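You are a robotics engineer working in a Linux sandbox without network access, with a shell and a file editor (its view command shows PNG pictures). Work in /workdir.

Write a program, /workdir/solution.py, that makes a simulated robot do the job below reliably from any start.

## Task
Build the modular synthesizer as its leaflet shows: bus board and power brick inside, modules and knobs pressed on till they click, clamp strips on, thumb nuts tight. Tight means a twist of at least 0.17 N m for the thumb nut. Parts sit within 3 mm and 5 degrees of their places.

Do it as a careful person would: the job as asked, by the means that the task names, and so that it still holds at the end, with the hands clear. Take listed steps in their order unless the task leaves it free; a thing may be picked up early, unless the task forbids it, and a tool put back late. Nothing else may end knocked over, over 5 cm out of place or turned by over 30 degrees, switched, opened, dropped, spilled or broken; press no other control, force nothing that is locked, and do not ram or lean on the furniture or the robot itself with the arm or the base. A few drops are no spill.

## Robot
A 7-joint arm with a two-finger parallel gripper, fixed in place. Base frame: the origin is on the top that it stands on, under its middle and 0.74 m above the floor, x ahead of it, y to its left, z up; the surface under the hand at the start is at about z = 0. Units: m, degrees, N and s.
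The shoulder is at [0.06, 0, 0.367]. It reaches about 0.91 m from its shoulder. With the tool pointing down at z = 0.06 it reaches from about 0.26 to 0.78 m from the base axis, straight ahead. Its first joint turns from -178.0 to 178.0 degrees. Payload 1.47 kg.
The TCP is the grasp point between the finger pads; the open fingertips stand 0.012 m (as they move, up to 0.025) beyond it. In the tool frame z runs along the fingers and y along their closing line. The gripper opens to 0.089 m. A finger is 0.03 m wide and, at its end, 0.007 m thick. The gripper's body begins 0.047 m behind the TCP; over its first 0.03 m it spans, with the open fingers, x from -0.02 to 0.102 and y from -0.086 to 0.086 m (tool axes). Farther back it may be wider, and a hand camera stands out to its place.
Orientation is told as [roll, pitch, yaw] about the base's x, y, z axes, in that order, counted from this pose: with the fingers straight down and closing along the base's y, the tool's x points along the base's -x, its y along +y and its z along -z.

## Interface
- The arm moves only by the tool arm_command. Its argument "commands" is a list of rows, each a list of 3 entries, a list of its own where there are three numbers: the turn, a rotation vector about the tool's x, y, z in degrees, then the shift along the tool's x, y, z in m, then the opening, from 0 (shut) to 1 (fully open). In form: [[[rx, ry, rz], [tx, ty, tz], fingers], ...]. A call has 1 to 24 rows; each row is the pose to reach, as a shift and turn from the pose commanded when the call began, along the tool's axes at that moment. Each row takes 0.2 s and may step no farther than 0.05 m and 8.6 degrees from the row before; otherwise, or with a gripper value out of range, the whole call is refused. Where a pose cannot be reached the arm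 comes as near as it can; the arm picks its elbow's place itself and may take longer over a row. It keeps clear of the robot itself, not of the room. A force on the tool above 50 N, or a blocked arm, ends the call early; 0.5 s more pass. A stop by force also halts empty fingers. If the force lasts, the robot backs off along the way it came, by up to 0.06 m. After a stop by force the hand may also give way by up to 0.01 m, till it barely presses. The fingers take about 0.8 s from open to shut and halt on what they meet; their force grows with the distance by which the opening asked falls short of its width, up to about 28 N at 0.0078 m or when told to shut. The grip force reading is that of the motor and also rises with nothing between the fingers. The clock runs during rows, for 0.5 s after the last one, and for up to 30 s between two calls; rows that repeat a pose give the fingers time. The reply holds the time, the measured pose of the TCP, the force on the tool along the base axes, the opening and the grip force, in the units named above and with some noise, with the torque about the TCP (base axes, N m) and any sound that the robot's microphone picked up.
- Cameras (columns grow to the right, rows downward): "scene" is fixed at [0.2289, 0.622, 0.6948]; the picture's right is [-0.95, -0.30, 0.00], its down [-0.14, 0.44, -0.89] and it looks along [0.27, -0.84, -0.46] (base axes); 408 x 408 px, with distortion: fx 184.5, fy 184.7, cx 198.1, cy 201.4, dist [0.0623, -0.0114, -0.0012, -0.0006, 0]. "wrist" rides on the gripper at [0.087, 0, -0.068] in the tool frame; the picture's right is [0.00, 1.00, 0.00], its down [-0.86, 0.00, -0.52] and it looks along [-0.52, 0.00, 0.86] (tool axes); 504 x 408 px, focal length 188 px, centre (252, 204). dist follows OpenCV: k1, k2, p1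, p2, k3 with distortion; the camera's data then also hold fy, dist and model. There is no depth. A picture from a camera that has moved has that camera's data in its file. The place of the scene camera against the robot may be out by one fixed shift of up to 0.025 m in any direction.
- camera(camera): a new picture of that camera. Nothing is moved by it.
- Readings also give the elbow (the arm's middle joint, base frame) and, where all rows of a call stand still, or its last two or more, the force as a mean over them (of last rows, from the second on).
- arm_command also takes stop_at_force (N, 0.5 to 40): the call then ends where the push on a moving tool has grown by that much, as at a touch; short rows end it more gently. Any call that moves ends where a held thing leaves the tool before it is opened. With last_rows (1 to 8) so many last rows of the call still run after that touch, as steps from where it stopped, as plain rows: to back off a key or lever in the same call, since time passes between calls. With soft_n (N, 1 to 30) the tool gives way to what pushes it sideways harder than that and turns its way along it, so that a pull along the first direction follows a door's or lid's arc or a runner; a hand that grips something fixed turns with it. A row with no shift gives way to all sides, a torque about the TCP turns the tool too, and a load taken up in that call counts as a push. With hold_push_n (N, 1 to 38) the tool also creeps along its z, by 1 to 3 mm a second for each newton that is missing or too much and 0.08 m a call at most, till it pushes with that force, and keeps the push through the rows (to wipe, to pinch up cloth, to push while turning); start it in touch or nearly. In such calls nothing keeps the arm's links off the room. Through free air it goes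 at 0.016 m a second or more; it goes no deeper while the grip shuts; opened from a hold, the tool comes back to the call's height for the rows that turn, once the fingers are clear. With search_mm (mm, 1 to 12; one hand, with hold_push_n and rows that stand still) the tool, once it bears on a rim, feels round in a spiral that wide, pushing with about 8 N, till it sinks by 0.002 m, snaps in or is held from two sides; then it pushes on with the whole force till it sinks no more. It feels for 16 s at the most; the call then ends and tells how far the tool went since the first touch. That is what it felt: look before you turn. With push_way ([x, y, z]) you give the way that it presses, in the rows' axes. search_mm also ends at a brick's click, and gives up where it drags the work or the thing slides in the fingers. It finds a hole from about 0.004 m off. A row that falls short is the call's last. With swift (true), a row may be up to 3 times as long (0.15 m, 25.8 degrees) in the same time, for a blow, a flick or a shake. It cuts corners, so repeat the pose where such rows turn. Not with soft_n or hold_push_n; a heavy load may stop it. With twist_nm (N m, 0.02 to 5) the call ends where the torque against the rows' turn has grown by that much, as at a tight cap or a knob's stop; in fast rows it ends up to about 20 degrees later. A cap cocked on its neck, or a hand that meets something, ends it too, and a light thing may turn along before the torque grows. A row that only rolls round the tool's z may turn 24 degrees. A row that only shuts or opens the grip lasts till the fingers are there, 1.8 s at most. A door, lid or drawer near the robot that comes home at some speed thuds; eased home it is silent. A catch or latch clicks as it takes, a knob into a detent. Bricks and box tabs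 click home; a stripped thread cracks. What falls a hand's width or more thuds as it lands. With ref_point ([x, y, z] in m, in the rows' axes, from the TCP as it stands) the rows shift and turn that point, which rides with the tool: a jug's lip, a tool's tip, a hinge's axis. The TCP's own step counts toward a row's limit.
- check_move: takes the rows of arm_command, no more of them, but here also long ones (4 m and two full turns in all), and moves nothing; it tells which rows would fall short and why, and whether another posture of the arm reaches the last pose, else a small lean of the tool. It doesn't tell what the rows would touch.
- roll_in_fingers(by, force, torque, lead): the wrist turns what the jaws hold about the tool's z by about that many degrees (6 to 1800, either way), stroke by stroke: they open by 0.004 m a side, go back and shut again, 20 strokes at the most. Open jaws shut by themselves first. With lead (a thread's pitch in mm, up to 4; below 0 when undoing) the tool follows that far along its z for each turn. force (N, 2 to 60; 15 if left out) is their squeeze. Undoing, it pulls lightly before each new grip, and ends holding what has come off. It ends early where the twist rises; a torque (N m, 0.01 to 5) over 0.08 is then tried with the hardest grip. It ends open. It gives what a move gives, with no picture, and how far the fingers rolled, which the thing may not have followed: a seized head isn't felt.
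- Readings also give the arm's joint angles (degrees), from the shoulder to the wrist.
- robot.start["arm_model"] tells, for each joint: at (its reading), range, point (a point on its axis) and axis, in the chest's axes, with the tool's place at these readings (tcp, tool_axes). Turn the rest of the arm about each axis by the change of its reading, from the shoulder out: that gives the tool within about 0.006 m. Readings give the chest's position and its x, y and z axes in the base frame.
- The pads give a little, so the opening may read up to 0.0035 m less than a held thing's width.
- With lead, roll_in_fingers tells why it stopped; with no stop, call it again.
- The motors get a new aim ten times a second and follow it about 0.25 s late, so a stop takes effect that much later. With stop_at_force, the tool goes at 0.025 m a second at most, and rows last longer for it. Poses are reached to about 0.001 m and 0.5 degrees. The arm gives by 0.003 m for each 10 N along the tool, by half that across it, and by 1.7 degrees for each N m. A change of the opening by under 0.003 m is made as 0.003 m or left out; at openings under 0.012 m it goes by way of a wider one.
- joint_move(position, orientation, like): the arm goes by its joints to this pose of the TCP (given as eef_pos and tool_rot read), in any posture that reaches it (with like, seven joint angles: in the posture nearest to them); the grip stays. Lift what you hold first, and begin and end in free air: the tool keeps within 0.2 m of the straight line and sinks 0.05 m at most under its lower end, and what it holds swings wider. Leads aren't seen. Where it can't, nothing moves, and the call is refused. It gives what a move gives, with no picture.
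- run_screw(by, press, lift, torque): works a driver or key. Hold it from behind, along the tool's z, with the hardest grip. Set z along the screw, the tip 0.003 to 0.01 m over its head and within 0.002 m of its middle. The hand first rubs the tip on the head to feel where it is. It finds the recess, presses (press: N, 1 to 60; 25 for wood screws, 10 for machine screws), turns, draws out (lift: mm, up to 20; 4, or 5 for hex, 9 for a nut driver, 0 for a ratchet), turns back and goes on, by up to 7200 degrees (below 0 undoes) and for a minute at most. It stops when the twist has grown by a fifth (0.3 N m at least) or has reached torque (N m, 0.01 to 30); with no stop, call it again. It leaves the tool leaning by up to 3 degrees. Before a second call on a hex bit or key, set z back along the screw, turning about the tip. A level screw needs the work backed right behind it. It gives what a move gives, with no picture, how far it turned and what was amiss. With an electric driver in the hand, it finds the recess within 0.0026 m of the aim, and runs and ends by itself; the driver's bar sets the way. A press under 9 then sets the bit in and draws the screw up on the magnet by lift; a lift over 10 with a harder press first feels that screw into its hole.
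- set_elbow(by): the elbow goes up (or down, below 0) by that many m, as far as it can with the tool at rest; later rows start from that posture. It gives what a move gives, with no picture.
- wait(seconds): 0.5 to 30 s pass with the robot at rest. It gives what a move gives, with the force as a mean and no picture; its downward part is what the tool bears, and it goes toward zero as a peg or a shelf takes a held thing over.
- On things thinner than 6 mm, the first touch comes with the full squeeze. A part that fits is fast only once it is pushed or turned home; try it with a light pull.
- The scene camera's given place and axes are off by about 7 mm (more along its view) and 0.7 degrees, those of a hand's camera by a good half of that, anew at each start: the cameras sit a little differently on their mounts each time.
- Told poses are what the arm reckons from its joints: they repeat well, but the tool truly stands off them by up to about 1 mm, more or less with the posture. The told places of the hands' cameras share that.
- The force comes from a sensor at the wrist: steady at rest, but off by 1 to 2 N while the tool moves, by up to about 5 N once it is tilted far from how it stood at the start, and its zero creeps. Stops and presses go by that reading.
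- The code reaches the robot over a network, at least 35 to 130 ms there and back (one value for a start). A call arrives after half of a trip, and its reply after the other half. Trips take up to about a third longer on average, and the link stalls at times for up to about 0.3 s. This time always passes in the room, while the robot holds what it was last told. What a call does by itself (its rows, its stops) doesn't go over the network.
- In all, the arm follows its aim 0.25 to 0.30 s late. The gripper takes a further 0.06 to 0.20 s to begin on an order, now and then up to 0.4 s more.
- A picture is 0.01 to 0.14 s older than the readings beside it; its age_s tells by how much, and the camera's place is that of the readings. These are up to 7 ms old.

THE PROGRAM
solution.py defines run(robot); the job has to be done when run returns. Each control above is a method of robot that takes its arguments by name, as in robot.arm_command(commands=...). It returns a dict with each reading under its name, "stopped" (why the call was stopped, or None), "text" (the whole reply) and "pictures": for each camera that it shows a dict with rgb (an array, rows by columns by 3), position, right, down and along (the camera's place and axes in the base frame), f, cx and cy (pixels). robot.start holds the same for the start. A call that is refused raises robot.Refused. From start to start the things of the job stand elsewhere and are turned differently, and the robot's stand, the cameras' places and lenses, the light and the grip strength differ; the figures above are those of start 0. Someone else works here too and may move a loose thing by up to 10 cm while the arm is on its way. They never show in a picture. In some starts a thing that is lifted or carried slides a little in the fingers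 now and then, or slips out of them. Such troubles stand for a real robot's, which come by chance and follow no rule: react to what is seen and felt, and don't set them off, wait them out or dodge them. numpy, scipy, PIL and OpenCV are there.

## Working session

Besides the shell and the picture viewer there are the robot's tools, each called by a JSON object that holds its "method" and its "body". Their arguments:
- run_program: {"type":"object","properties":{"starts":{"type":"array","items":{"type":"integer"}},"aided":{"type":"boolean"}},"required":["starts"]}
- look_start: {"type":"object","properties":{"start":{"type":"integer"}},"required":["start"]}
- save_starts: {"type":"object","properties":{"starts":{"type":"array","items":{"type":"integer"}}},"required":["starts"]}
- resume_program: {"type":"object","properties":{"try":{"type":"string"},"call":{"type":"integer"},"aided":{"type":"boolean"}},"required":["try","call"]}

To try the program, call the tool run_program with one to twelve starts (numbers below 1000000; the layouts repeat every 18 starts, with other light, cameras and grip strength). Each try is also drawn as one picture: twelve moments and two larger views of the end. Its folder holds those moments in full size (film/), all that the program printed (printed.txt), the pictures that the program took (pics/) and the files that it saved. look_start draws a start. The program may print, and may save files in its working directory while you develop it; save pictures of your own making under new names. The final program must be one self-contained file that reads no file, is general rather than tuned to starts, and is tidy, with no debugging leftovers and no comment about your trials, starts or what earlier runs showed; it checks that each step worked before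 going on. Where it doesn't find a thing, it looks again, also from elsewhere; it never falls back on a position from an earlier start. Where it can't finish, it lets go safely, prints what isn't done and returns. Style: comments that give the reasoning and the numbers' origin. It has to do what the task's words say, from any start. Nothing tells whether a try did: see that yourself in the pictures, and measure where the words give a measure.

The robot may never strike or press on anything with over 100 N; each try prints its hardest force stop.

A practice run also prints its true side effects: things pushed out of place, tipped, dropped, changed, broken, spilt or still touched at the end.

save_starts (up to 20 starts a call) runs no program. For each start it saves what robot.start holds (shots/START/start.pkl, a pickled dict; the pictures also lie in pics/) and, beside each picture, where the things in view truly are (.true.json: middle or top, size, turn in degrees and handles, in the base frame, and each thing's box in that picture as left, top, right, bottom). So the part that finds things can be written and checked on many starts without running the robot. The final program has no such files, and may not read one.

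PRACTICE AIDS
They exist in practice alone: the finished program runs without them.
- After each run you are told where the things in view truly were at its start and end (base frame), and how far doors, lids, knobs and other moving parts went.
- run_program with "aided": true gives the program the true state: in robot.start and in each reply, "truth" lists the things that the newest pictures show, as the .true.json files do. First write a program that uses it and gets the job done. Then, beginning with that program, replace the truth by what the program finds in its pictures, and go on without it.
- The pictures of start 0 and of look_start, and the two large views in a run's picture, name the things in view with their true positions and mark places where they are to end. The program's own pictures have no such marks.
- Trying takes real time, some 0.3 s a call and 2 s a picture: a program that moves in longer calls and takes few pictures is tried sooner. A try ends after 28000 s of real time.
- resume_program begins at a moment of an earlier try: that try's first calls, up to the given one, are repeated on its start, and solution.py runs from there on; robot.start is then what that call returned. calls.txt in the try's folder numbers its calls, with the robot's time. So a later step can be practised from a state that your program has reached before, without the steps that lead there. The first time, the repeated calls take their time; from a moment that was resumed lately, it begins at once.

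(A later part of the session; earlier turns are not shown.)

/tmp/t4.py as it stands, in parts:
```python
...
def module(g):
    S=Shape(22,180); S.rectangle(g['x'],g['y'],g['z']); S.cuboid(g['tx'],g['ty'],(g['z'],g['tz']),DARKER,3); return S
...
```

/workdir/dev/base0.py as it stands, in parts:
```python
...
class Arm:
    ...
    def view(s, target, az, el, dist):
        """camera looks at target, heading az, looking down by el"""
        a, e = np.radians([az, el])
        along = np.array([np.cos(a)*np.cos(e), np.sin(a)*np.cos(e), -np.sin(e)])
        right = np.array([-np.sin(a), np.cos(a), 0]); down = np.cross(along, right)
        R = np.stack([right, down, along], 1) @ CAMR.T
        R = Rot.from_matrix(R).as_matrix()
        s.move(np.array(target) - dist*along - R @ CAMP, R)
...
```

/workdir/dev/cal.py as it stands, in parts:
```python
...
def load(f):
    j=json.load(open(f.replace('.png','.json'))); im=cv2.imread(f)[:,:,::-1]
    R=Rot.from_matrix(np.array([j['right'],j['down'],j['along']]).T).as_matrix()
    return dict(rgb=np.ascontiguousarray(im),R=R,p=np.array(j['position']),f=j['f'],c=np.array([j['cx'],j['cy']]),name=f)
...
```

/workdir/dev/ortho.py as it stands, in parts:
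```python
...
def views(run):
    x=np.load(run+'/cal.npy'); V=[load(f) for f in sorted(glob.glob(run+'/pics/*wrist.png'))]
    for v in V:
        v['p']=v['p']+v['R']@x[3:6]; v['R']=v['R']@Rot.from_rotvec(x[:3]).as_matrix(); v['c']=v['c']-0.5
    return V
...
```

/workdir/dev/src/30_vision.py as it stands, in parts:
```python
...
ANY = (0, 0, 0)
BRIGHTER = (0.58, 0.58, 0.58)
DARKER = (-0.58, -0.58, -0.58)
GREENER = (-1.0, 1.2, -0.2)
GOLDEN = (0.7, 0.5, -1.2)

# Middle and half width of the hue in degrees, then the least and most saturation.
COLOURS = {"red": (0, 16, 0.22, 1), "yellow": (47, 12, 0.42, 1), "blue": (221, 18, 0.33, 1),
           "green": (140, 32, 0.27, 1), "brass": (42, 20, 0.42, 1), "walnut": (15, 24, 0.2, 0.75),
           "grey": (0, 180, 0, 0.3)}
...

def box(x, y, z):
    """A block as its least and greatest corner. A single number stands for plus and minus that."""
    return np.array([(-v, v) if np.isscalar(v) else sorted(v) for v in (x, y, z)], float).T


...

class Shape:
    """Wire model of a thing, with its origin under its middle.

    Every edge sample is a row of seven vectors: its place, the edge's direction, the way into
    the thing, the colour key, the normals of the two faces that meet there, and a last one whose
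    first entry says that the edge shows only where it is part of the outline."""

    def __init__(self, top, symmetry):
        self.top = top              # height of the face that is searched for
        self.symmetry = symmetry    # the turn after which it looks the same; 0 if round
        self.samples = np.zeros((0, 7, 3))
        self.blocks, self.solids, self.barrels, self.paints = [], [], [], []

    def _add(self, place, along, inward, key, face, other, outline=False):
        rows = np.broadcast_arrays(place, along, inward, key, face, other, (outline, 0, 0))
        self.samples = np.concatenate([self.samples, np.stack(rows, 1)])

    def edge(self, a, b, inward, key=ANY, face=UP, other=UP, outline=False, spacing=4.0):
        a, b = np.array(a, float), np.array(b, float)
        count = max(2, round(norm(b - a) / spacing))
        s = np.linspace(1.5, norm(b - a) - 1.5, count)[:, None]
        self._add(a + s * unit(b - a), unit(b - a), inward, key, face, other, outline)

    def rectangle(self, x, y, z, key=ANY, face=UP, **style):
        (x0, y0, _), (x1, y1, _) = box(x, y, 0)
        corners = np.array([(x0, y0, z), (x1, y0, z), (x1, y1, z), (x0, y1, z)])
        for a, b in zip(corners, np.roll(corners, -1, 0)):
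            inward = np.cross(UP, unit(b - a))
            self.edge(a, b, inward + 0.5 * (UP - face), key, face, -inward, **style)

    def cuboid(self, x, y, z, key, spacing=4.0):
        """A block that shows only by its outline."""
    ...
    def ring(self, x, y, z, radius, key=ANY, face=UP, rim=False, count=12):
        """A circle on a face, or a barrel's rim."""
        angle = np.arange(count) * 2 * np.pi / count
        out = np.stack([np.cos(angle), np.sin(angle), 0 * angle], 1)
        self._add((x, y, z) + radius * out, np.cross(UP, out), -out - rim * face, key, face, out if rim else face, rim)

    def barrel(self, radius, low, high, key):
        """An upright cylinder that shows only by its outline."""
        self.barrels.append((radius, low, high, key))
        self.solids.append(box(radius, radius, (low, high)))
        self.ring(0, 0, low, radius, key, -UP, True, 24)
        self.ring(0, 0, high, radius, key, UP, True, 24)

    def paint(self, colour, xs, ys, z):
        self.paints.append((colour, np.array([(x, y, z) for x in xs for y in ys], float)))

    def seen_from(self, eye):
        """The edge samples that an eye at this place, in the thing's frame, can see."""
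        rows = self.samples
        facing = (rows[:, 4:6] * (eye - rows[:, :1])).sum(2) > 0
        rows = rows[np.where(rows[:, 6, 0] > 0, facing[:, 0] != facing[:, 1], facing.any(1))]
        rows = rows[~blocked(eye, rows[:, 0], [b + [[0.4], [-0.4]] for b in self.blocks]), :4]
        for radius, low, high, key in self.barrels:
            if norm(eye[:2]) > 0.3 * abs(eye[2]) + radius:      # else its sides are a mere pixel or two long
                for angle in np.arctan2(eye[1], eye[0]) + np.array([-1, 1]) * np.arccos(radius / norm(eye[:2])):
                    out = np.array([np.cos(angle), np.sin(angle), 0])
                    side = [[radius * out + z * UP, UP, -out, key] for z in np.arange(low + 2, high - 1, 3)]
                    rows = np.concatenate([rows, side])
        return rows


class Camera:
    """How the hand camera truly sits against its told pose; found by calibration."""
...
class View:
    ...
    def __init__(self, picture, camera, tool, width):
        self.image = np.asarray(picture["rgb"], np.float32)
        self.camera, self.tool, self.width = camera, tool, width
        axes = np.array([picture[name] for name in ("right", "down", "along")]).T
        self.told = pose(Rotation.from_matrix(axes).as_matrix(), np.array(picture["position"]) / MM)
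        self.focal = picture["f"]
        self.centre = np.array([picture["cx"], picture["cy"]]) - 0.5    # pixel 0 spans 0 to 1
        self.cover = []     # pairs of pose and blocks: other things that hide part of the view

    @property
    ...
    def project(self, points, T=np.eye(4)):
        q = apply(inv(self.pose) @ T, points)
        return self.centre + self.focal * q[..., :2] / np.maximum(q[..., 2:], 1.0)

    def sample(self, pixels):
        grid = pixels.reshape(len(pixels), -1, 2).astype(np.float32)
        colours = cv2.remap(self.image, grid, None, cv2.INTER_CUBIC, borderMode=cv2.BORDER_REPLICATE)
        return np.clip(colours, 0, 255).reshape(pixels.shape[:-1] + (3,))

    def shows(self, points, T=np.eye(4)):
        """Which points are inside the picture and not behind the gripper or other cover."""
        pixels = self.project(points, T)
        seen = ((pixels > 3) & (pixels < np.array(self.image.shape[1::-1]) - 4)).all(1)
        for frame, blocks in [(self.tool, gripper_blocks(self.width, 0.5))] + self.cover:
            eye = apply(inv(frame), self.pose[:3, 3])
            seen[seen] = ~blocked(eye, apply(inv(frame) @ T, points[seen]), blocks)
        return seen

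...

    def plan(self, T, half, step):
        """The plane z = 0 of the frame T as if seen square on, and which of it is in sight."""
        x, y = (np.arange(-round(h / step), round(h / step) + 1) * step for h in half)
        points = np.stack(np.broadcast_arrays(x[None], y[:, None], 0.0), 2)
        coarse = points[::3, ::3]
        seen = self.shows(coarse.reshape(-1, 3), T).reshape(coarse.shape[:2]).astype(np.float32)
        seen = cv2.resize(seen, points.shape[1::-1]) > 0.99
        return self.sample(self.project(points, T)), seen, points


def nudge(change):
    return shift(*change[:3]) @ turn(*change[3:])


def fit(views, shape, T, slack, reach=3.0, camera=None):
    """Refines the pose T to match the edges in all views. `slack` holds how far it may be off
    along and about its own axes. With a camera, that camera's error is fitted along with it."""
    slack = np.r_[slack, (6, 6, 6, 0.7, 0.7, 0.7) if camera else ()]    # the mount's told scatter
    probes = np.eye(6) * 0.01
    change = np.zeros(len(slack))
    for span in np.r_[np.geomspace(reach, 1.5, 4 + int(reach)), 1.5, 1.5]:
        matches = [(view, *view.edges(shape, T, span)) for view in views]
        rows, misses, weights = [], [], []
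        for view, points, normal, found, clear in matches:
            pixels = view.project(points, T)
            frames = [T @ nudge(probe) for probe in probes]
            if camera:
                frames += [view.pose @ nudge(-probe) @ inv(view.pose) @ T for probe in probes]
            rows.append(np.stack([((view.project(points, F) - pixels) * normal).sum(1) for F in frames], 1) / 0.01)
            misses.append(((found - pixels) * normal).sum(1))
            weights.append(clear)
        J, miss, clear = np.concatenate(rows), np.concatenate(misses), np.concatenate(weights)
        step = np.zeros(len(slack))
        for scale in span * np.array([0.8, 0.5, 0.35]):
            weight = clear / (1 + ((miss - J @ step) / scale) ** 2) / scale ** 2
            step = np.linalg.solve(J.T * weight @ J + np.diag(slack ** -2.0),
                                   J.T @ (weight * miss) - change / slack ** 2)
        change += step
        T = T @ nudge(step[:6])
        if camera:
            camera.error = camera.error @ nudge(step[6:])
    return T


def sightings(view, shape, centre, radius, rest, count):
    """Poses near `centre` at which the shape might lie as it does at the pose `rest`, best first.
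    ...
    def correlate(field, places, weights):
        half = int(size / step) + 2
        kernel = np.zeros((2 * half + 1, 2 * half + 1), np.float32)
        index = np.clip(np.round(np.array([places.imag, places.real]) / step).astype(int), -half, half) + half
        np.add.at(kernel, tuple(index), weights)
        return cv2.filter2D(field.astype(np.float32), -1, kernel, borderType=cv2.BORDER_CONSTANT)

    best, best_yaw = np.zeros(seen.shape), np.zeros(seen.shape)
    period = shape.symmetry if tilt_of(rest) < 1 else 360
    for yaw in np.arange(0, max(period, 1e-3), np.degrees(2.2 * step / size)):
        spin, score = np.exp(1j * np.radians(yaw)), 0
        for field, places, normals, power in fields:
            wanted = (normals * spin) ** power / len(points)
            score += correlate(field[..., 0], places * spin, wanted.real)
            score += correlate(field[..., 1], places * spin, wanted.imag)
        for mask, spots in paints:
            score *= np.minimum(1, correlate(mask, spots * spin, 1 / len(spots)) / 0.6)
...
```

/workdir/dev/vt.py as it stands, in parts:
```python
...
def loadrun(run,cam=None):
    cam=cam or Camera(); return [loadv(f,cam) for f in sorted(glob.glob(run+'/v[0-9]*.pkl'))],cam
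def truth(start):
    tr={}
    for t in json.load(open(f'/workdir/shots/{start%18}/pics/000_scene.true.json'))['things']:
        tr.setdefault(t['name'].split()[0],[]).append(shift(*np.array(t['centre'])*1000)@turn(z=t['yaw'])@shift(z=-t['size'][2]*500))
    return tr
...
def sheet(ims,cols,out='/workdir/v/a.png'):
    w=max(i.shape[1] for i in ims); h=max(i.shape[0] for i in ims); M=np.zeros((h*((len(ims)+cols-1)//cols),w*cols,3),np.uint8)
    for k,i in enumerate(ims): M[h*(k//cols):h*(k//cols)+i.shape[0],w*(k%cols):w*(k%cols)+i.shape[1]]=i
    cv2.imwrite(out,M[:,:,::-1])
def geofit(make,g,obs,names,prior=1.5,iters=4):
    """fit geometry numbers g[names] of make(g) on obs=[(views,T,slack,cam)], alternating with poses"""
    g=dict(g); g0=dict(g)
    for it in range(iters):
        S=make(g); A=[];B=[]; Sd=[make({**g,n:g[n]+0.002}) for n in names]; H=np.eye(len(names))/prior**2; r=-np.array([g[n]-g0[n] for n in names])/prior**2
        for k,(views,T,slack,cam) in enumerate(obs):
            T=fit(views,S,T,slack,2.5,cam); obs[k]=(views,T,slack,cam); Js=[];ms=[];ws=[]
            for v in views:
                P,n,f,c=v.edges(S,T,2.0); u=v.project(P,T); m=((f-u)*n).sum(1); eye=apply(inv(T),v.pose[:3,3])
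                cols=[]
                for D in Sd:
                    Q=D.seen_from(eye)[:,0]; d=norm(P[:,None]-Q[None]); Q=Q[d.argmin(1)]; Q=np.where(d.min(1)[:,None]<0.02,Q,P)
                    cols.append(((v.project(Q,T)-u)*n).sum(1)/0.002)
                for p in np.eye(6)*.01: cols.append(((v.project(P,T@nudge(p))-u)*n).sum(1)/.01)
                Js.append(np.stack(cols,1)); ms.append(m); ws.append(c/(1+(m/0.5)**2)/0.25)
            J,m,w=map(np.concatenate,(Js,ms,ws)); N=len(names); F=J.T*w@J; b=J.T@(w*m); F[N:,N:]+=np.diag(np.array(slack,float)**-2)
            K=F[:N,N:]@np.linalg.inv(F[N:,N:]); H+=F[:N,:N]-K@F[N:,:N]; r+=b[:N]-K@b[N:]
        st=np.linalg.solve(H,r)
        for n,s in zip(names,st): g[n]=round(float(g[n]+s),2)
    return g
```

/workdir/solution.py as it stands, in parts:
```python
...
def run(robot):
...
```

```bash
cd /workdir; cat > dev/src/10_head.py <<'E'
"""Builds the modular synthesizer in the order of its leaflet.

All finding is done with the hand camera: wire models of the things are matched to the edges in
its pictures. Each part is looked at from two sides, taken, looked at again in the hand together
with the case, lowered till it touches, and checked by its height and by one more picture."""
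from collections import namedtuple
from itertools import product

import cv2
import numpy as np
from scipy.optimize import least_squares
from scipy.spatial.transform import Rotation

MM = 1e-3
UP = np.array([0.0, 0.0, 1.0])


class Trouble(Exception):
    """A step did not work out; the caller may look again and repeat it."""


# ----------------------------------------------------------------------------------------------
# Poses are 4 x 4 matrices, blocks are pairs of corners. Lengths are in mm, angles in degrees.
# ----------------------------------------------------------------------------------------------

def pose(axes=np.eye(3), place=(0, 0, 0)):
    T = np.eye(4)
    T[:3, :3], T[:3, 3] = axes, place
    return T


def shift(x=0.0, y=0.0, z=0.0):
    return pose(place=(x, y, z))


def turn(x=0.0, y=0.0, z=0.0):
    return pose(Rotation.from_rotvec([x, y, z], degrees=True).as_matrix())


def nudge(change):
    return shift(*change[:3]) @ turn(*change[3:])


def inv(T):
    return pose(T[:3, :3].T, -T[:3, :3].T @ T[:3, 3])


def apply(T, points):
    return np.asarray(points, float) @ T[:3, :3].T + T[:3, 3]


def turn_of(T):
    return Rotation.from_matrix(T[:3, :3]).as_rotvec(degrees=True)


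def yaw_of(T):
    return np.degrees(np.arctan2(T[1, 0], T[0, 0]))


def tilt_of(T):
    return np.degrees(np.arccos(np.clip(T[2, 2], -1, 1)))


def wrap(angle):
    return (angle + 180) % 360 - 180


def norm(v):
    return np.linalg.norm(v, axis=-1)


def unit(v):
    return v / np.maximum(norm(v), 1e-9)[..., None]


def gap(A, B):
    """Distance and angle between two poses."""
    return norm(A[:3, 3] - B[:3, 3]), norm(turn_of(inv(A) @ B))


def at_height(T, z):
    return shift(z=z - T[2, 3]) @ T


def levelled(T):
    return shift(*T[:3, 3]) @ turn(z=yaw_of(T))


def box(x, y, z):
    """A block as its least and greatest corner. A single number stands for plus and minus that."""
    return np.array([(-v, v) if np.isscalar(v) else sorted(v) for v in (x, y, z)], float).T


def lowest(T, blocks):
    return T[2, 3] + (blocks * T[2, :3]).min(1).sum(1).min()


def blocked(eye, points, blocks):
    """Which points lie behind one of the blocks, seen from the eye."""
    if not len(blocks):
        return np.zeros(len(points), bool)
    ray = (points - eye)[:, None, None, :]
    t = (np.asarray(blocks) - eye) / np.where(np.abs(ray) < 1e-9, 1e-9, ray)
    enter, leave = t.min(2).max(2), t.max(2).min(2)
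    return ((enter < leave) & (enter < 1) & (leave > 0)).any(1)


def clearance(A, blocks_a, B, blocks_b):
    """The room between two sets of blocks, by separating axes; below zero where they overlap."""
    T = inv(A) @ B
    R = T[:3, :3]
    axes = np.r_[np.eye(3), R.T, np.cross(np.eye(3)[:, None], R.T[None]).reshape(9, 3)]
    axes = unit(axes[norm(axes) > 0.01])
    between = apply(T, blocks_b.mean(1))[None] - blocks_a.mean(1)[:, None]
    reach = (np.ptp(blocks_a, axis=1) @ np.abs(axes).T)[:, None] + np.ptp(blocks_b, axis=1) @ np.abs(axes @ R).T
    return (np.abs(between @ axes.T) - reach / 2).max(2).min()
E
cat > dev/src/20_arm.py <<'E'


# ----------------------------------------------------------------------------------------------
# The arm
# ----------------------------------------------------------------------------------------------

DOWN = turn(y=180)          # the tool's axes at roll = pitch = yaw = 0
FULL_OPENING = 89.0
FINGER_HALF_WIDTH = 15.0
TRAVEL_HEIGHT = 88.0        # the highest thing on the way is a nut just set on its stud, 77 mm


def tip_reach(width):
    """How far the fingertips stand beyond the TCP: they swing on 55 mm links, from 12 mm
    when open to 25 mm when nearly shut."""
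    return np.sqrt(55.0 ** 2 - (width / 2 - 9.0) ** 2) - 30.0


def hand(heading, lean=0.0):
    """The tool pointing down with its camera on the side `heading`, leaning about the jaws'
    closing line so that the fingers point `lean` degrees toward the camera's side."""
    return turn(z=heading + 180) @ DOWN @ turn(y=lean)


def gripper_blocks(width):
    """The gripper's bulk in the tool frame. A finger is 7 mm thick at its end and gains 0.3 mm for
    each mm up to its knuckle. The last block is the camera with its bracket."""
    tip, half = tip_reach(width), width / 2
    blocks = [box(39, 60, (-260, -47))]
    for side in (-1, 1):
        for start, end, thickness in ((0, 7, 9), (7, 16, 11.5), (16, 36, 17), (36, 50, 26), (50, 85, 42)):
            blocks.append(box(FINGER_HALF_WIDTH, (side * half, side * (half + thickness)), (tip - end, tip - start)))
    return np.array(blocks + [box((39, 102), 45, (-100, -47))])


class Kinematics:
    """The chain of joints told in robot.start, to judge reach and to pick postures."""

    def __init__(self, start):
        model = start["arm_model"]
        chest = pose(np.array(start["chest axes"]).T, np.array(start["chest position"]) / MM)
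        self.zero = np.radians(model["at"])
        self.limits = np.radians(model["range"])
        self.points = apply(chest, np.array(model["point"]) / MM)
        self.axes = unit(np.array(model["axis"]) @ chest[:3, :3].T)
        axes = Rotation.from_matrix(np.array(model["tool_axes"]).T).as_matrix()
        self.tool = chest @ pose(axes, np.array(model["tcp"]) / MM)

    def polar(self, T):
        """Distance and bearing of a pose from the first joint's axis."""
        x, y = T[:2, 3] - self.points[0, :2]
        return np.hypot(x, y), np.degrees(np.arctan2(y, x))

    def roll(self, T):
        """About the last joint's angle at T; it is zero with the camera on the outer side."""
        return wrap(self.polar(T)[1] - yaw_of(T))

    def forward(self, q):
        T, points, axes = np.eye(4), [], []
        turns = Rotation.from_rotvec(self.axes * (q - self.zero)[:, None]).as_matrix()
        for R, point, axis in zip(turns, self.points, self.axes):
            points.append(apply(T, point))
            axes.append(T[:3, :3] @ axis)
            T = T @ pose(R, point - R @ point)
        return T @ self.tool, np.array(points), np.array(axes)

    def posture(self, T):
        """Joint angles for T with the elbow up, or None where a joint would be near its end."""
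        low, high = self.limits[:, 0] + np.radians(6), self.limits[:, 1] - np.radians(6)
        low[3] = np.radians(14)     # straighter than this the elbow gains under 5 mm and locks up
        q = np.radians([self.polar(T)[1], 15, 0, 110, 0, 55, self.roll(T)])
        mobility = np.array([1, 1, 0.3, 1, 1, 1, 1])    # joint 3 would swing the elbow sideways
        lever = 300.0                                    # mm per radian, to weigh turns with shifts
        for _ in range(30):
            tool, points, axes = self.forward(q)
            error = np.r_[T[:3, 3] - tool[:3, 3], lever * np.radians(turn_of(T @ inv(tool)))]
            if norm(error) < 0.3:
                return np.degrees(q)
            J = np.r_[np.cross(axes, tool[:3, 3] - points).T, lever * axes.T] * mobility
            step = mobility * (J.T @ np.linalg.solve(J @ J.T + 25 * np.eye(6), error))
            q = np.clip(q + step * min(1, 0.3 / np.abs(step).max()), low, high)
        return None

    def reaches(self, T):
        return self.posture(T) is not None

    def raised(self, T, by):
        """T higher up, and moved toward the middle of the arm's reach as far as that takes."""
        distance, bearing = self.polar(T)
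        way = turn(z=bearing)[:2, 0] * np.sign(450 - distance)
        for aside in range(0, 90, 10):
            higher = shift(*aside * way, max(by, 0)) @ T
            if self.reaches(higher):
                return higher
        raise Trouble("a pose is out of reach")


class Arm:
    """Moves the tool to poses in the base frame and keeps the newest readings."""

    def __init__(self, robot):
        self.robot = robot
        self.kin = Kinematics(robot.start)
        self.opening = FULL_OPENING
        self.load = None        # what is held: a Thing whose pose is in the tool frame
        self.clicks = 0
        self._read(robot.start)

    def _read(self, reply):
        axes = Rotation.from_euler("xyz", reply["tool_rot"], degrees=True).as_matrix()
        self.tool = pose(axes, np.array(reply["eef_pos"]) / MM) @ DOWN
        self.aim = self.tool
        self.width = reply["width"] / MM
        self.force = np.array(reply["ft_force"])
        self.joints = np.array(reply["joint angles"])
        self.stopped = bool(reply["stopped"])
        self.clicks += any(word in str(reply.get("heard")) for word in ("snap", "click"))

    def call(self, control, **arguments):
        try:
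            reply = getattr(self.robot, control)(**arguments)
        except self.robot.Refused as refusal:
            raise Trouble(f"{control} was refused: {refusal}") from None
        self._read(reply)
        return reply

    def send(self, poses, **options):
        """Rows count from the pose last commanded. That is not told and the readings scatter
        round it by some 0.3 mm, so it is carried along here and only eased toward them."""
        steps = [inv(self.aim) @ T for T in poses]
        rows = [[turn_of(step).round(4).tolist(), (step[:3, 3] * MM).round(6).tolist(),
                 float(min(self.opening / FULL_OPENING, 1))] for step in steps]
        self.call("arm_command", commands=rows, **options)
        distance, angle = gap(self.tool, poses[-1])
        arrived = distance < 2.5 and angle < 1.5 and not self.stopped
        if arrived and "hold_push_n" not in options:
            error = inv(poses[-1]) @ self.tool
            self.aim = poses[-1] @ nudge(0.25 * np.r_[error[:3, 3], turn_of(error)])
        return arrived

    def through(self, goals, steps=48.0, **options):
        """Straight lines through the goals, in rows of these lengths. True if it got to the end."""
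        poses = [self.aim]
        for goal, step in zip(goals, np.broadcast_to(steps, len(goals))):
            start = poses[-1]
            way = inv(start) @ goal
            count = int(max(norm(way[:3, 3]) / step, norm(turn_of(way)) / 8.0)) + 1
            poses += [start @ nudge(np.r_[way[:3, 3], turn_of(way)] * (k + 1) / count) for k in range(count)]
        return all(self.send(poses[k:k + 24], **options) for k in range(1, len(poses), 24))

    def grip(self, opening):
        self.opening = opening
        self.send([self.aim] * 2)

    def lower(self, goal, feel, beyond):
        """Comes straight down on the goal and up to `beyond` past it. True if it touched. Over the
        last `feel` mm it goes at 10 mm/s, so that the stop's lag of 0.25 s adds under 10 N."""
        feel = min(feel, max(self.aim[2, 3] - goal[2, 3], 0))
        self.through([at_height(goal, self.aim[2, 3]), shift(z=feel) @ goal, shift(z=-beyond) @ goal],
                     (48, 48, 2), stop_at_force=4)
        return self.stopped

    def overhead(self, T):
        """T raised, if need be, till the hand and its load clear everything on the table."""
        low = lowest(T, gripper_blocks(self.opening))
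        if self.load:
            low = min(low, lowest(T @ self.load.pose, self.load.shape.bulk))
        return T if low >= TRAVEL_HEIGHT - 1 else self.kin.raised(T, TRAVEL_HEIGHT - low)

    def travel(self, goal):
        """Up, across and down to the goal. The way across follows a blend of the two postures,
        so the wrist turns the way round that it can go. True if it got there."""
        start, end = self.overhead(self.aim), self.overhead(goal)
        last = self.kin.posture(end)
        if last is None:
            raise Trouble("a pose is out of reach")
        first = self.kin.posture(start)
        if first is None or np.abs(first - self.joints).max() > 90:
            first = self.joints
        count = int(max(gap(start, end)[0] / 38, np.abs(last - first).max() / 15)) + 1
        way = [start] if gap(start, self.aim)[0] > 1 else []
        for s in np.arange(1, count) / count:
            T = self.kin.forward(np.radians(first + s * (last - first)))[0]
            way.append(at_height(T, start[2, 3] + s * (end[2, 3] - start[2, 3])))
        return self.through(way + [end, goal, goal])

    def swing(self, goal):
        """Goes by the joints into the elbow-up posture at the goal, high above the table."""
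        angles = Rotation.from_matrix((goal @ DOWN)[:3, :3]).as_euler("xyz", degrees=True)
        self.call("joint_move", position=(goal[:3, 3] * MM).tolist(), orientation=angles.tolist(),
                  like=self.kin.posture(goal).tolist())
E
python3 - <<'E'
p='/workdir/dev/src/30_vision.py'; s=open(p).read()
a=s.index('def box(x, y, z):'); b=s.index('class Shape:')
s=s[:a]+s[b:]
s=s.replace('''def nudge(change):
    return shift(*change[:3]) @ turn(*change[3:])


''','')
a=s.index('    def __init__(self, top, symmetry):'); b=s.index('    def _add(')
s=s[:a]+'''    def __init__(self, name, top, symmetry):
        self.name = name
        self.top = top              # height of the face that is searched for
        self.symmetry = symmetry    # the turn after which it looks the same; 0 if round
        self.samples = np.zeros((0, 7, 3))
        self.marks = np.zeros((0, 2, 3))        # places of print, and the step from each to plain ground
        self.blocks, self.solids = [], []       # both are in the hand's way, but only blocks hide edges
        self.barrels, self.paints = [], []
        self.holds = []
        self.levels = (2.0,)        # heights at which it may be lying: table and tray floor are 0 and 4
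        self.tips = (0,)            # angles by which it may lie tipped about its length

    @property
    def bulk(self):
        return np.array(self.blocks + self.solids)

    @property
    def height(self):
        return self.bulk[:, 1, 2].max()

    @property
    def radius(self):
        return np.abs(self.bulk[:, :, :2]).max()

    def spins(self):
        """The turns about its axis that leave it looking the same."""
        return [turn(z=angle) for angle in range(0, 360, self.symmetry or 15)]

    def joined(self, parts):
        """This shape with others set on it, each at a place and not turned."""
        whole = Shape(self.name, self.top, self.symmetry)
        whole.levels = self.levels
        for part, place in [(self, np.zeros(3))] + parts:
            whole.samples = np.concatenate([whole.samples, part.samples + np.eye(7)[:, :1] * place])
            whole.marks = np.concatenate([whole.marks, part.marks + np.eye(2)[:, :1] * place])
            whole.blocks += [block + place for block in part.blocks]
            whole.solids += [solid + place for solid in part.solids]
        whole.paints = self.paints
        return whole

'''+s[b:]
s=s.replace('''    def seen_from(self, eye):''','''    def mark(self, xs, ys, z, step):
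        self.marks = np.concatenate([self.marks, [((x, y, z), step) for x in xs for y in ys]])

    def seen_from(self, eye):''')
s=s.replace('''        self.cover = []     # pairs of pose and blocks: other things that hide part of the view
''','''        self.cover = [(tool, gripper_blocks(width)[:-1])]     # poses and blocks that hide part of the view
''').replace("self.camera, self.tool, self.width = camera, tool, width","self.camera = camera")
s=s.replace("in [(self.tool, gripper_blocks(self.width, 0.5))] + self.cover:","in self.cover:")
s=s.replace('''    def plan(self, T, half, step):''','''    def ink(self, shape, T):
        """How much the shape's marks stand out from the ground beside them."""
        places, steps = shape.marks[:, 0], shape.marks[:, 1]
        eye = apply(inv(T), self.pose[:3, 3])
        seen = np.ones(len(places), bool)
        for k in (-1, 0, 1):
            seen &= self.shows(places + k * steps, T) & ~blocked(eye, places + k * steps + 0.5 * UP, shape.bulk)
        if not seen.any():
            return 0.0
        before, on, after = (self.sample(self.project((places + k * steps)[seen], T)) for k in (-1, 0, 1))
        # The lesser of the two differences ignores the border of a shadow.
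        return np.mean(np.minimum(norm(on - before), norm(on - after)) / (norm(on) + 25))

    def plan(self, T, half, step):''')
s=s.replace('''def fit(views, shape, T, slack, reach=3.0, camera=None):
    """Refines the pose T to match the edges in all views. `slack` holds how far it may be off
    along and about its own axes. With a camera, that camera's error is fitted along with it."""
''','''def fit(views, shape, T, slack, reach=3.0, pivot=np.eye(4), camera=None):
    """Refines the pose T to match the edges in all views. `slack` holds how far it may be off along
    and about the axes of the pivot, a pose on the thing. With a camera, its error is fitted too."""
''')
s=s.replace("frames = [T @ nudge(probe) for probe in probes]","frames = [T @ pivot @ nudge(probe) @ inv(pivot) for probe in probes]")
s=s.replace("T = T @ nudge(step[:6])","T = T @ pivot @ nudge(step[:6]) @ inv(pivot)")
s=s.replace("period = shape.symmetry if tilt_of(rest) < 1 else 360","period = min(shape.symmetry, 180) if tilt_of(rest) < 1 else 360")
s+='''

def support(views, shape, T):
    return min(view.support(shape, T) for view in views)


def settle(views, shape, T, reach=4.0):
    """The pose near T that suits the views best, and its support. A thing is taken to lie flat
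    unless a tilted pose does clearly better, as a small tilt is easily read into the grain."""
    yaw = 10 if shape.symmetry else 0.01
    middle = shift(z=shape.top)
    flat = levelled(T @ middle) @ inv(middle)
    options = [(fit(views, shape, flat, (10, 10, 5, 0.01, 0.01, yaw), reach), 0.05)]
    if shape.symmetry:
        starts = [T] + [flat @ middle @ turn(x=tip) @ inv(middle) for tip in shape.tips if tip]
        options += [(fit(views, shape, start, (10, 10, 10, 15, 15, yaw), reach, middle), 0) for start in starts]
    T = max(options, key=lambda option: support(views, shape, option[0]) + option[1])[0]
    if len(shape.marks):    # it looks alike both ways round but for its marks
        T = max((T, T @ turn(z=180)), key=lambda way: sum(view.ink(shape, way) for view in views))
    return T, support(views, shape, T)


def detect(view, shape, centre, radius, count, levels=None):
    """Where the view shows things of this shape round the centre: (pose, support), best first."""
    found = []
    tries = [settle([view], shape, T) for level in levels or shape.levels
             for T in sightings(view, shape, centre, radius, shift(z=level), count)]
    for T, score in sorted(tries, key=lambda item: -item[1]):
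        if score > SEEN and all(norm((T - other)[:2, 3]) > 0.6 * shape.radius + 8 for other, _ in found):
            found.append((T, score))
    return found
'''
s=s.replace('''GOLDEN = (0.7, 0.5, -1.2)
''','''GOLDEN = (0.7, 0.5, -1.2)
NOT_GREEN = (1.0, -1.2, 0.2)

SEEN = 0.45     # least support of a thing that is there: about half of its edges are plain to see
''')
open(p,'w').write(s)
E
cat > dev/src/40_parts.py <<'E'


# ----------------------------------------------------------------------------------------------
# The kit. Sizes were measured in the hand camera's pictures, heights of seats by touch.
# ----------------------------------------------------------------------------------------------

# A way to take a part: the lowest spot for the middle of the fingertips, the side that the
# camera is on (the jaws close across that), and the part's width there.
Hold = namedtuple("Hold", "spot heading width")

PITCH = 40.64                       # 8 units of the Eurorack grid: the width of a module's slot
STUD_X, STUD_Y = 122.0, 58.0
SHAFT_Y = 33.0


def case_shape():
    """The case; x runs along it, and y from the brick's bay toward the bus board's pins."""
    shape = Shape("case", 50, 360)
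    shape.levels = (0.0,)
    shape.blocks.append(box(103, 56, (0, 9)))
    for side in (-1, 1):
        cheek = (side * 102.8, side * 139.6)
        shape.rectangle(cheek, 72.2, 50)
        shape.blocks += [box(cheek, 72.2, (0, 50)), box(103, (side * 56, side * 72.5), (0, 48)),
                         box(103, (side * 65.2, side * 72.5), (0, 50))]
        for y, z, inward, key in ((56, 48, 1, BRIGHTER), (65.2, 50, 1, BRIGHTER), (72.5, 50, -1, ANY)):
            shape.edge((-100, side * y, z), (100, side * y, z), (0, side * inward, 0), key, spacing=6)
        shape.edge((side * 102.4, -52, 9.5), (side * 102.4, 52, 9.5), (-side, 0, 0), spacing=6)
        shape.ring(side * 61, 26, 12, 6.7, GOLDEN)
        shape.solids.append(box(3, 3, (9, 22)) + (side * 61, 26, 0))
        shape.solids += [box(1.5, (51, 56) * np.array(side), (9, 46)) + (k * PITCH / 2, 0, 0) for k in (-3, -1, 1, 3)]
        for y in (-STUD_Y, STUD_Y):
            shape.ring(side * STUD_X, y, 68, 2.3, count=8)
            shape.solids.append(box(3, 3, (50, 68)) + (side * STUD_X, y, 0))
    shape.rectangle(28.5, (-47.6, -4.6), 14, BRIGHTER)
    shape.rectangle(25.6, (-44.7, -7.5), 14, DARKER)
    shape.solids.append(box(28.5, (-47.6, -4.6), (9, 14)))
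    shape.mark((-27, 27), range(-40, -10, 4), 14, (5, 0, 0))
    shape.paint("walnut", (-130, -112, 112, 130), (-40, -20, 0, 20, 40), 50)
    return shape


def tray_shape(x, y):
    shape = Shape("tray", 12, 180)
    shape.levels = (0.0,)
    shape.solids.append(box(x, y, (0, 4)))
    for side in (-1, 1):    # the corners are rounded, so the edges stop short of them
        shape.edge((side * x, 12 - y, 12), (side * x, y - 12, 12), (-side, 0, 0), DARKER, spacing=6)
        shape.edge((12 - x, side * y, 12), (x - 12, side * y, 12), (0, -side, 0), DARKER, spacing=6)
        shape.solids += [box((side * x, side * (x - 5)), y, (0, 12.5)), box(x, (side * y, side * (y - 5)), (0, 12.5))]
    return shape


def bus_shape():
    shape = Shape("bus board", 2, 180)
    shape.levels, shape.tips = (18.0, 6.0), (-40, -20, 20, 40)      # on its rest, or half off it
    shape.cuboid(92.3, 20, (0, 2), GREENER)
    for x in PITCH * np.arange(-2, 3):
        shape.cuboid((x - 5, x + 5), 11.3, (2, 12.5), NOT_GREEN)
        shape.rectangle((x - 2.1, x + 2.1), 10, 12.8, GOLDEN)
    for x in (-61, 61):
        shape.ring(x, 0, 2, 3.4, NOT_GREEN, count=8)
    shape.paint("green", (-71, -51, -27, -14, 14, 27, 51, 71), (-12, 0, 12), 2)
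    shape.holds = [Hold((x, 0, 4.5), 90, 10) for x in (0, -PITCH, PITCH)]      # by a header
    return shape


def brick_shape():
    shape = Shape("power brick", 18, 180)
    shape.rectangle(24.4, 17.4, 18.2, BRIGHTER, spacing=3)
    for x, side in product(range(-18, 19, 6), (-1, 1)):      # its seven vents
        shape.edge((x + 0.9 * side, -12, 18.2), (x + 0.9 * side, 12, 18.2), (-side, 0, 0), DARKER, spacing=6)
    shape.solids.append(box(25, 18, (0, 18)))
    shape.paint("grey", (-21, 21), (-15, 0, 15), 18.2)
    shape.holds = [Hold((0, 0, 8.5), 90, 50), Hold((0, 0, 8.5), 0, 36)]        # above the bay's fence
    return shape


def module_shape(name, colour, shafts):
    """A module; its name is printed on the side that goes to the case's front, at y below zero."""
    shape = Shape(f"{name} module", 22, 360)
    shape.rectangle(20, 64.3, 22.2)
    shape.cuboid(4.7, 10.2, (22, 44), DARKER, 3)
    shape.blocks += [box(20, 64.3, (20, 22)), box(18, 50, (0, 20))]
    shape.solids += [box(3, (y - 3, y + 3), (22, 37)) for y in shafts]
    # The word at the back is under 13 mm long; the name is 22 mm long with one shaft, 32 with two.
    letters = np.arange(7.5, 10.6 if len(shafts) == 1 else 15.1, 0.75)
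    shape.mark(np.r_[-letters, letters], (-17.5, -16.5, -15.5), 22.2, (0, 4.5, 0))
    if len(shafts) == 1:    # four jacks take the second shaft's place
        shape.mark((-12, -9, -6, 6, 9, 12), (-28, -41), 23, (0, 6.5, 0))
    shape.paint(colour, (-14, 14), (-56, -48, 24, 34, 44, 56), 22.2)
    shape.holds = [Hold((0, 0, 27), heading, width) for heading, width in ((90, 10), (-90, 10), (0, 20), (180, 20))]
    return shape


def strip_shape():
    shape = Shape("clamp strip", 8, 180)
    shape.levels = (18.0, 2.0)
    shape.rectangle(134, 7.9, 8.1)
    for x in (-STUD_X, STUD_X):
        shape.ring(x, 0, 8.1, 3.9, DARKER)
    shape.blocks.append(box(134, 8, (0, 8)))
    shape.paint("grey", range(-110, 111, 20), (0,), 8.1)
    # Half a slot off its middle the fingers pass between two shafts, and the camera sees one hole.
    shape.holds = [Hold((PITCH / 2, 0, 2), 0, 16), Hold((PITCH / 2, 0, 2), 180, 16)]
    return shape


def nut_shape():
    """A knurled head, 10 mm high, on a narrow boss."""
    shape = Shape("thumb nut", 14, 0)
    shape.barrel(12.1, 4, 14.2, GOLDEN)
    shape.ring(0, 0, 14.2, 3, DARKER, count=10)
    shape.solids.append(box(7, 7, (0, 4)))
    shape.paint("brass", (-7, 7), (-7, 7), 14.2)
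    shape.holds = [Hold((0, 0, 3.5), 0, 24)]
    return shape


def knob_shape():
    shape = Shape("knob", 17, 0)
    shape.barrel(9.9, 0, 17, DARKER)
    shape.ring(0, 0, 17.2, 7.5, BRIGHTER, count=24)
    shape.paint("grey", (-3, 3), (-3, 3), 17.2)
    shape.holds = [Hold((0, 0, 4.5), 0, 20)]
    return shape


CASE, BUS, BRICK, STRIP, NUT, KNOB = case_shape(), bus_shape(), brick_shape(), strip_shape(), nut_shape(), knob_shape()
TRAYS = (tray_shape(120.5, 148.5), tray_shape(105.5, 93.5))
# The modules from left to right, as the leaflet shows them: name, colour and the shafts' places.
RACK = (("red", "red", (-SHAFT_Y, SHAFT_Y)), ("blue", "blue", (SHAFT_Y,)), ("yellow", "yellow", (-SHAFT_Y, SHAFT_Y)),
        ("green", "green", (SHAFT_Y,)), ("white", "grey", (SHAFT_Y,)))

# A part's place in the case; by how much it stands above that when only set down; what takes it home.
Seat = namedtuple("Seat", "shape place proud finish")

# The leaflet's steps. It has the knobs last, and they would leave the fingers no room at the strips.
STEPS = (
    [Seat(BUS, (0, 26, 13), 0, None), Seat(BRICK, (0, -26, 8), 0, None)],
    [Seat(module_shape(*module), ((k - 2) * PITCH, 0, 28), 0.9, "press") for k, module in enumerate(RACK)],
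    [Seat(STRIP, (0, y, 50), 0, None) for y in (STUD_Y, -STUD_Y)],
    [Seat(NUT, (x * STUD_X, y * STUD_Y, 58), 5.3, "tighten") for x, y in ((-1, 1), (1, -1), (1, 1), (-1, -1))],
    [Seat(KNOB, ((k - 2) * PITCH, y, 52), 1.0, "press") for k, module in enumerate(RACK) for y in module[2]],
)
SEATS = [seat for step in STEPS for seat in step]

# The table, and the robot's own stand and column.
FIXTURES = np.array([box(2000, 2000, (-50, 0)), box((-150, 132), 146, (0, 102)), box((-10, 130), 70, (0, 450))])
E
sed -i 's/T=fit(views,S,T,slack,2.5,cam)/T=fit(views,S,T,slack,2.5,camera=cam)/' dev/vt.py
cat > /tmp/t9.py <<'E'
exec(open('/workdir/dev/vt.py').read())
cal=pickle.load(open('dev/cal007.pkl','rb'))
shapes={s.shape.name:s.shape for s in SEATS}; shapes['big']=TRAYS[0]; shapes['small']=TRAYS[1]
key={'bus board':'bus','power brick':'power','clamp strip':'clamp','thumb nut':'thumb','knob':'encoder'}
for s in (0,2,8,14):
    cam=Camera(); cam.error=cal[s][0]; V,_=loadrun(f'runs/007_start{s}',cam); C=cal[s][1]; tr=truth(s)
    t=time.time(); H=detect(V[0],CASE,np.array([400,-250,0]),350,2); print('start',s,'case',[(np.round(gap(T,C),1).tolist(),round(float(q),2)) for T,q in H],round(time.time()-t,1))
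    for vi,c in ((14,(-290,-60,0)),(15,(290,-30,0)),(0,(0,-220,0))):
        o=[]; t=time.time()
        for n,S in shapes.items():
            H=detect(V[vi],S,apply(C,c),190,9 if S.symmetry==0 else 2)
            for T,q in H:
                L=tr.get(key.get(n,n.split()[0]),[]); e=min([(norm((T@shift(z=S.height/2)-A@shift(z=S.height/2))[:3,3]),wrap(yaw_of(T)-yaw_of(A))) for A in L],default=(0,0))
                o.append(f"{n[:3]}:{q:.2f}/{e[0]:.0f}"+(f"/{e[1]:.0f}" if S.symmetry else '')+(f"T{tilt_of(T):.0f}" if tilt_of(T)>1 else ''))
        print('  ',V[vi].tag,round(time.time()-t,1),' '.join(o))
E
python3 /tmp/t9.py
```

```text
start 0 case [([1.6, 0.0], 0.91)] 4.3
   tray 25.4 pow:0.99/3/-180 red:0.99/1/0 blu:0.97/1/0 yel:0.99/1/0 gre:0.99/1/0 whi:1.00/2/0 cla:0.72/381/-97 thu:0.69/410 thu:0.63/434 thu:0.56/415 thu:0.54/436 thu:0.53/435 thu:0.47/434 thu:0.47/411 kno:0.50/453 big:0.88/0/0 sma:0.70/0/0
   small 22.3 whi:0.56/553/-180 whi:0.51/689/-90 cla:0.57/511/-50T13 cla:0.50/169/3 cla:0.45/283/-7 thu:0.89/6 thu:0.77/5 thu:0.73/1 thu:0.58/1 kno:0.99/73 kno:0.98/100 kno:0.98/54 kno:0.98/49 kno:0.98/4 kno:0.97/5 kno:0.97/55 big:0.60/0/0 sma:0.89/0/0
   over 11.9 pow:0.53/244/-56 red:0.63/272/-83T9 whi:0.66/337/-90 whi:0.65/429/-89 cla:0.97/3/0 kno:0.56/303 kno:0.50/115 kno:0.49/112 big:0.70/0/0 big:0.52/0/0 sma:0.68/0/0T10 sma:0.55/0/0
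start 2 case [([1.3, 0.0], 0.9)] 3.3
   tray 23.0 pow:0.98/4/-0 red:0.99/1/-0 blu:0.95/1/-0 yel:0.99/2/-0 gre:0.97/0/-0 whi:0.99/2/-0 whi:0.63/254/3T7 cla:0.71/196/-92 thu:0.58/417 thu:0.50/409 thu:0.49/414 thu:0.48/438 kno:0.55/468 big:0.93/0/0 sma:0.75/0/0 sma:0.69/0/0
   small 28.7 red:0.56/433/5T3 whi:0.48/645/97 whi:0.47/599/7 cla:0.60/193/4T38 thu:0.91/10 thu:0.75/4 thu:0.73/0 thu:0.62/4 kno:0.98/74 kno:0.96/100 kno:0.95/50 kno:0.93/55 kno:0.92/55 kno:0.89/6 kno:0.89/6 big:0.58/0/0 sma:0.96/0/0
   over 13.7 bus:0.51/21/2T26 red:0.57/374/-78T7 gre:0.46/424/92T11 whi:0.73/449/-84 whi:0.66/359/-84 cla:0.96/2/-0 kno:0.53/183 kno:0.46/222 big:0.64/0/0T5 sma:0.68/0/0T13
start 8 case [([0.5, 0.0], 0.95)] 4.6
   tray 19.7 pow:0.99/3/-0 red:0.99/1/-0 blu:0.96/1/-0 yel:0.99/2/-0 gre:0.99/1/-0 whi:1.00/1/-0 cla:0.82/386/-91 thu:0.69/396 thu:0.60/412 thu:0.52/419 thu:0.52/402 thu:0.51/402 thu:0.48/427 kno:0.59/446 kno:0.58/344 kno:0.58/438 kno:0.46/396 big:0.86/0/0 sma:0.74/0/0
   small 23.4 whi:0.60/522/180 whi:0.57/578/176T5 cla:0.69/484/4T18 thu:0.90/10 thu:0.90/5 thu:0.89/5 thu:0.79/8 kno:0.99/54 kno:0.99/54 kno:0.99/73 kno:0.98/50 kno:0.98/4 kno:0.98/100 kno:0.97/4 big:0.60/0/0 sma:0.96/0/0
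   over 11.9 bus:0.49/9/0T36 red:0.62/463/-91T13 whi:0.59/309/91 cla:0.97/1/0 thu:0.47/387 kno:0.67/103 kno:0.55/104 kno:0.54/172 kno:0.52/137 kno:0.48/229 kno:0.47/168 big:0.75/0/0T4 sma:0.59/0/0 sma:0.51/0/0
start 14 case [([0.9, 0.0], 0.84)] 3.5
   tray 21.2 pow:0.70/11/-1 red:0.94/3/0 blu:0.89/3/0 yel:0.92/6/0 gre:0.91/2/0 whi:0.96/5/0 cla:0.88/181/-96T39 cla:0.68/384/-92 thu:0.51/414 big:0.92/0/0 sma:0.65/0/0
   small 23.6 whi:0.48/712/87T10 cla:0.58/476/-11T23 thu:0.78/5 thu:0.73/5 thu:0.71/2 thu:0.57/1 kno:0.85/99 kno:0.85/54 kno:0.80/49 kno:0.79/55 kno:0.79/73 kno:0.73/9 sma:0.95/0/0
   over 12.2 whi:0.73/317/92T9 whi:0.54/425/-95 cla:0.93/2/-0 kno:0.48/112 big:0.63/0/0 sma:0.52/0/0
```

```bash
cd /workdir; cat > /tmp/t10.py <<'E'
exec(open('/workdir/dev/vt.py').read())
cal=pickle.load(open('dev/cal007.pkl','rb'))
shapes={s.shape.name:s.shape for s in SEATS}; shapes['big']=TRAYS[0]; shapes['small']=TRAYS[1]
cam=Camera(); cam.error=cal[0][0]; V,_=loadrun(f'runs/007_start0',cam); C=cal[0][1]
import cProfile,pstats
def f():
    for n,S in shapes.items():
        t=time.time(); detect(V[14],S,apply(C,(-290,-60,0)),190,9 if S.symmetry==0 else 2); print(n,round(time.time()-t,2),end='; ')
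cProfile.run('f()','/tmp/prof'); pstats.Stats('/tmp/prof').sort_stats('tottime').print_stats(12)
ims=[]
for s in (0,14):
    cam=Camera(); cam.error=cal[s][0]; V,_=loadrun(f'runs/007_start{s}',cam); C=cal[s][1]
    acc=0;w=1e-6
    for v in V[:3]+V[14:16]:
        im,seen,P=v.plan(C,(560,500),1.4); k=seen/(1+norm(apply(C,P)-v.pose[:3,3])/200)**8; acc=acc+im*k[...,None]*1e4; w=w+k*1e4
    im=(acc/w[...,None]).astype(np.uint8)[::-1].copy()
    for x in range(-500,501,100):
        for y in range(-400,501,100): cv2.circle(im,(int(400+x/1.4),int(357-y/1.4)),2,(255,0,0),-1)
    ims.append(im)
sheet(ims,2)
E
python3 /tmp/t10.py | cut -c1-200
```

```text
bus board 5.63; power brick 0.78; red module 0.98; blue module 0.97; yellow module 0.99; green module 0.99; white module 1.02; clamp strip 4.09; thumb nut 0.2; knob 0.21; big 0.73; small 0.9; Mon Dec 

         600159 function calls (600047 primitive calls) in 17.486 seconds

   Ordered by: internal time
   List reduced from 191 to 12 due to restriction <12>

   ncalls  tottime  percall  cumtime  percall filename:lineno(function)
     3144   13.874    0.004   13.874    0.004 {filter2D}
    25100    0.989    0.000    0.989    0.000 {method 'reduce' of 'numpy.ufunc' objects}
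       14    0.568    0.041   15.564    1.112 /workdir/dev/src/30_vision.py:273(sightings)
    12211    0.225    0.000    0.225    0.000 {method 'astype' of 'numpy.ndarray' objects}
     3018    0.181    0.000    0.181    0.000 {remap}
      944    0.181    0.000    1.359    0.001 /workdir/dev/src/30_vision.py:178(edges)
     2260    0.139    0.000    0.886    0.000 /workdir/dev/src/10_head.py:98(blocked)
    10012    0.120    0.000    0.272    0.000 /workdir/dev/src/30_vision.py:160(project)
       82    0.101    0.001    1.693    0.021 /workdir/dev/src/30_vision.py:243(fit)
     3144    0.094    0.000   14.369    0.005 /workdir/dev/src/30_vision.py:302(correlate)
    13426    0.080    0.000    0.083    0.000 /workdir/dev/src/10_head.py:48(apply)
    19172    0.062    0.000    0.131    0.000 /workdir/dev/src/10_head.py:44(inv)
```

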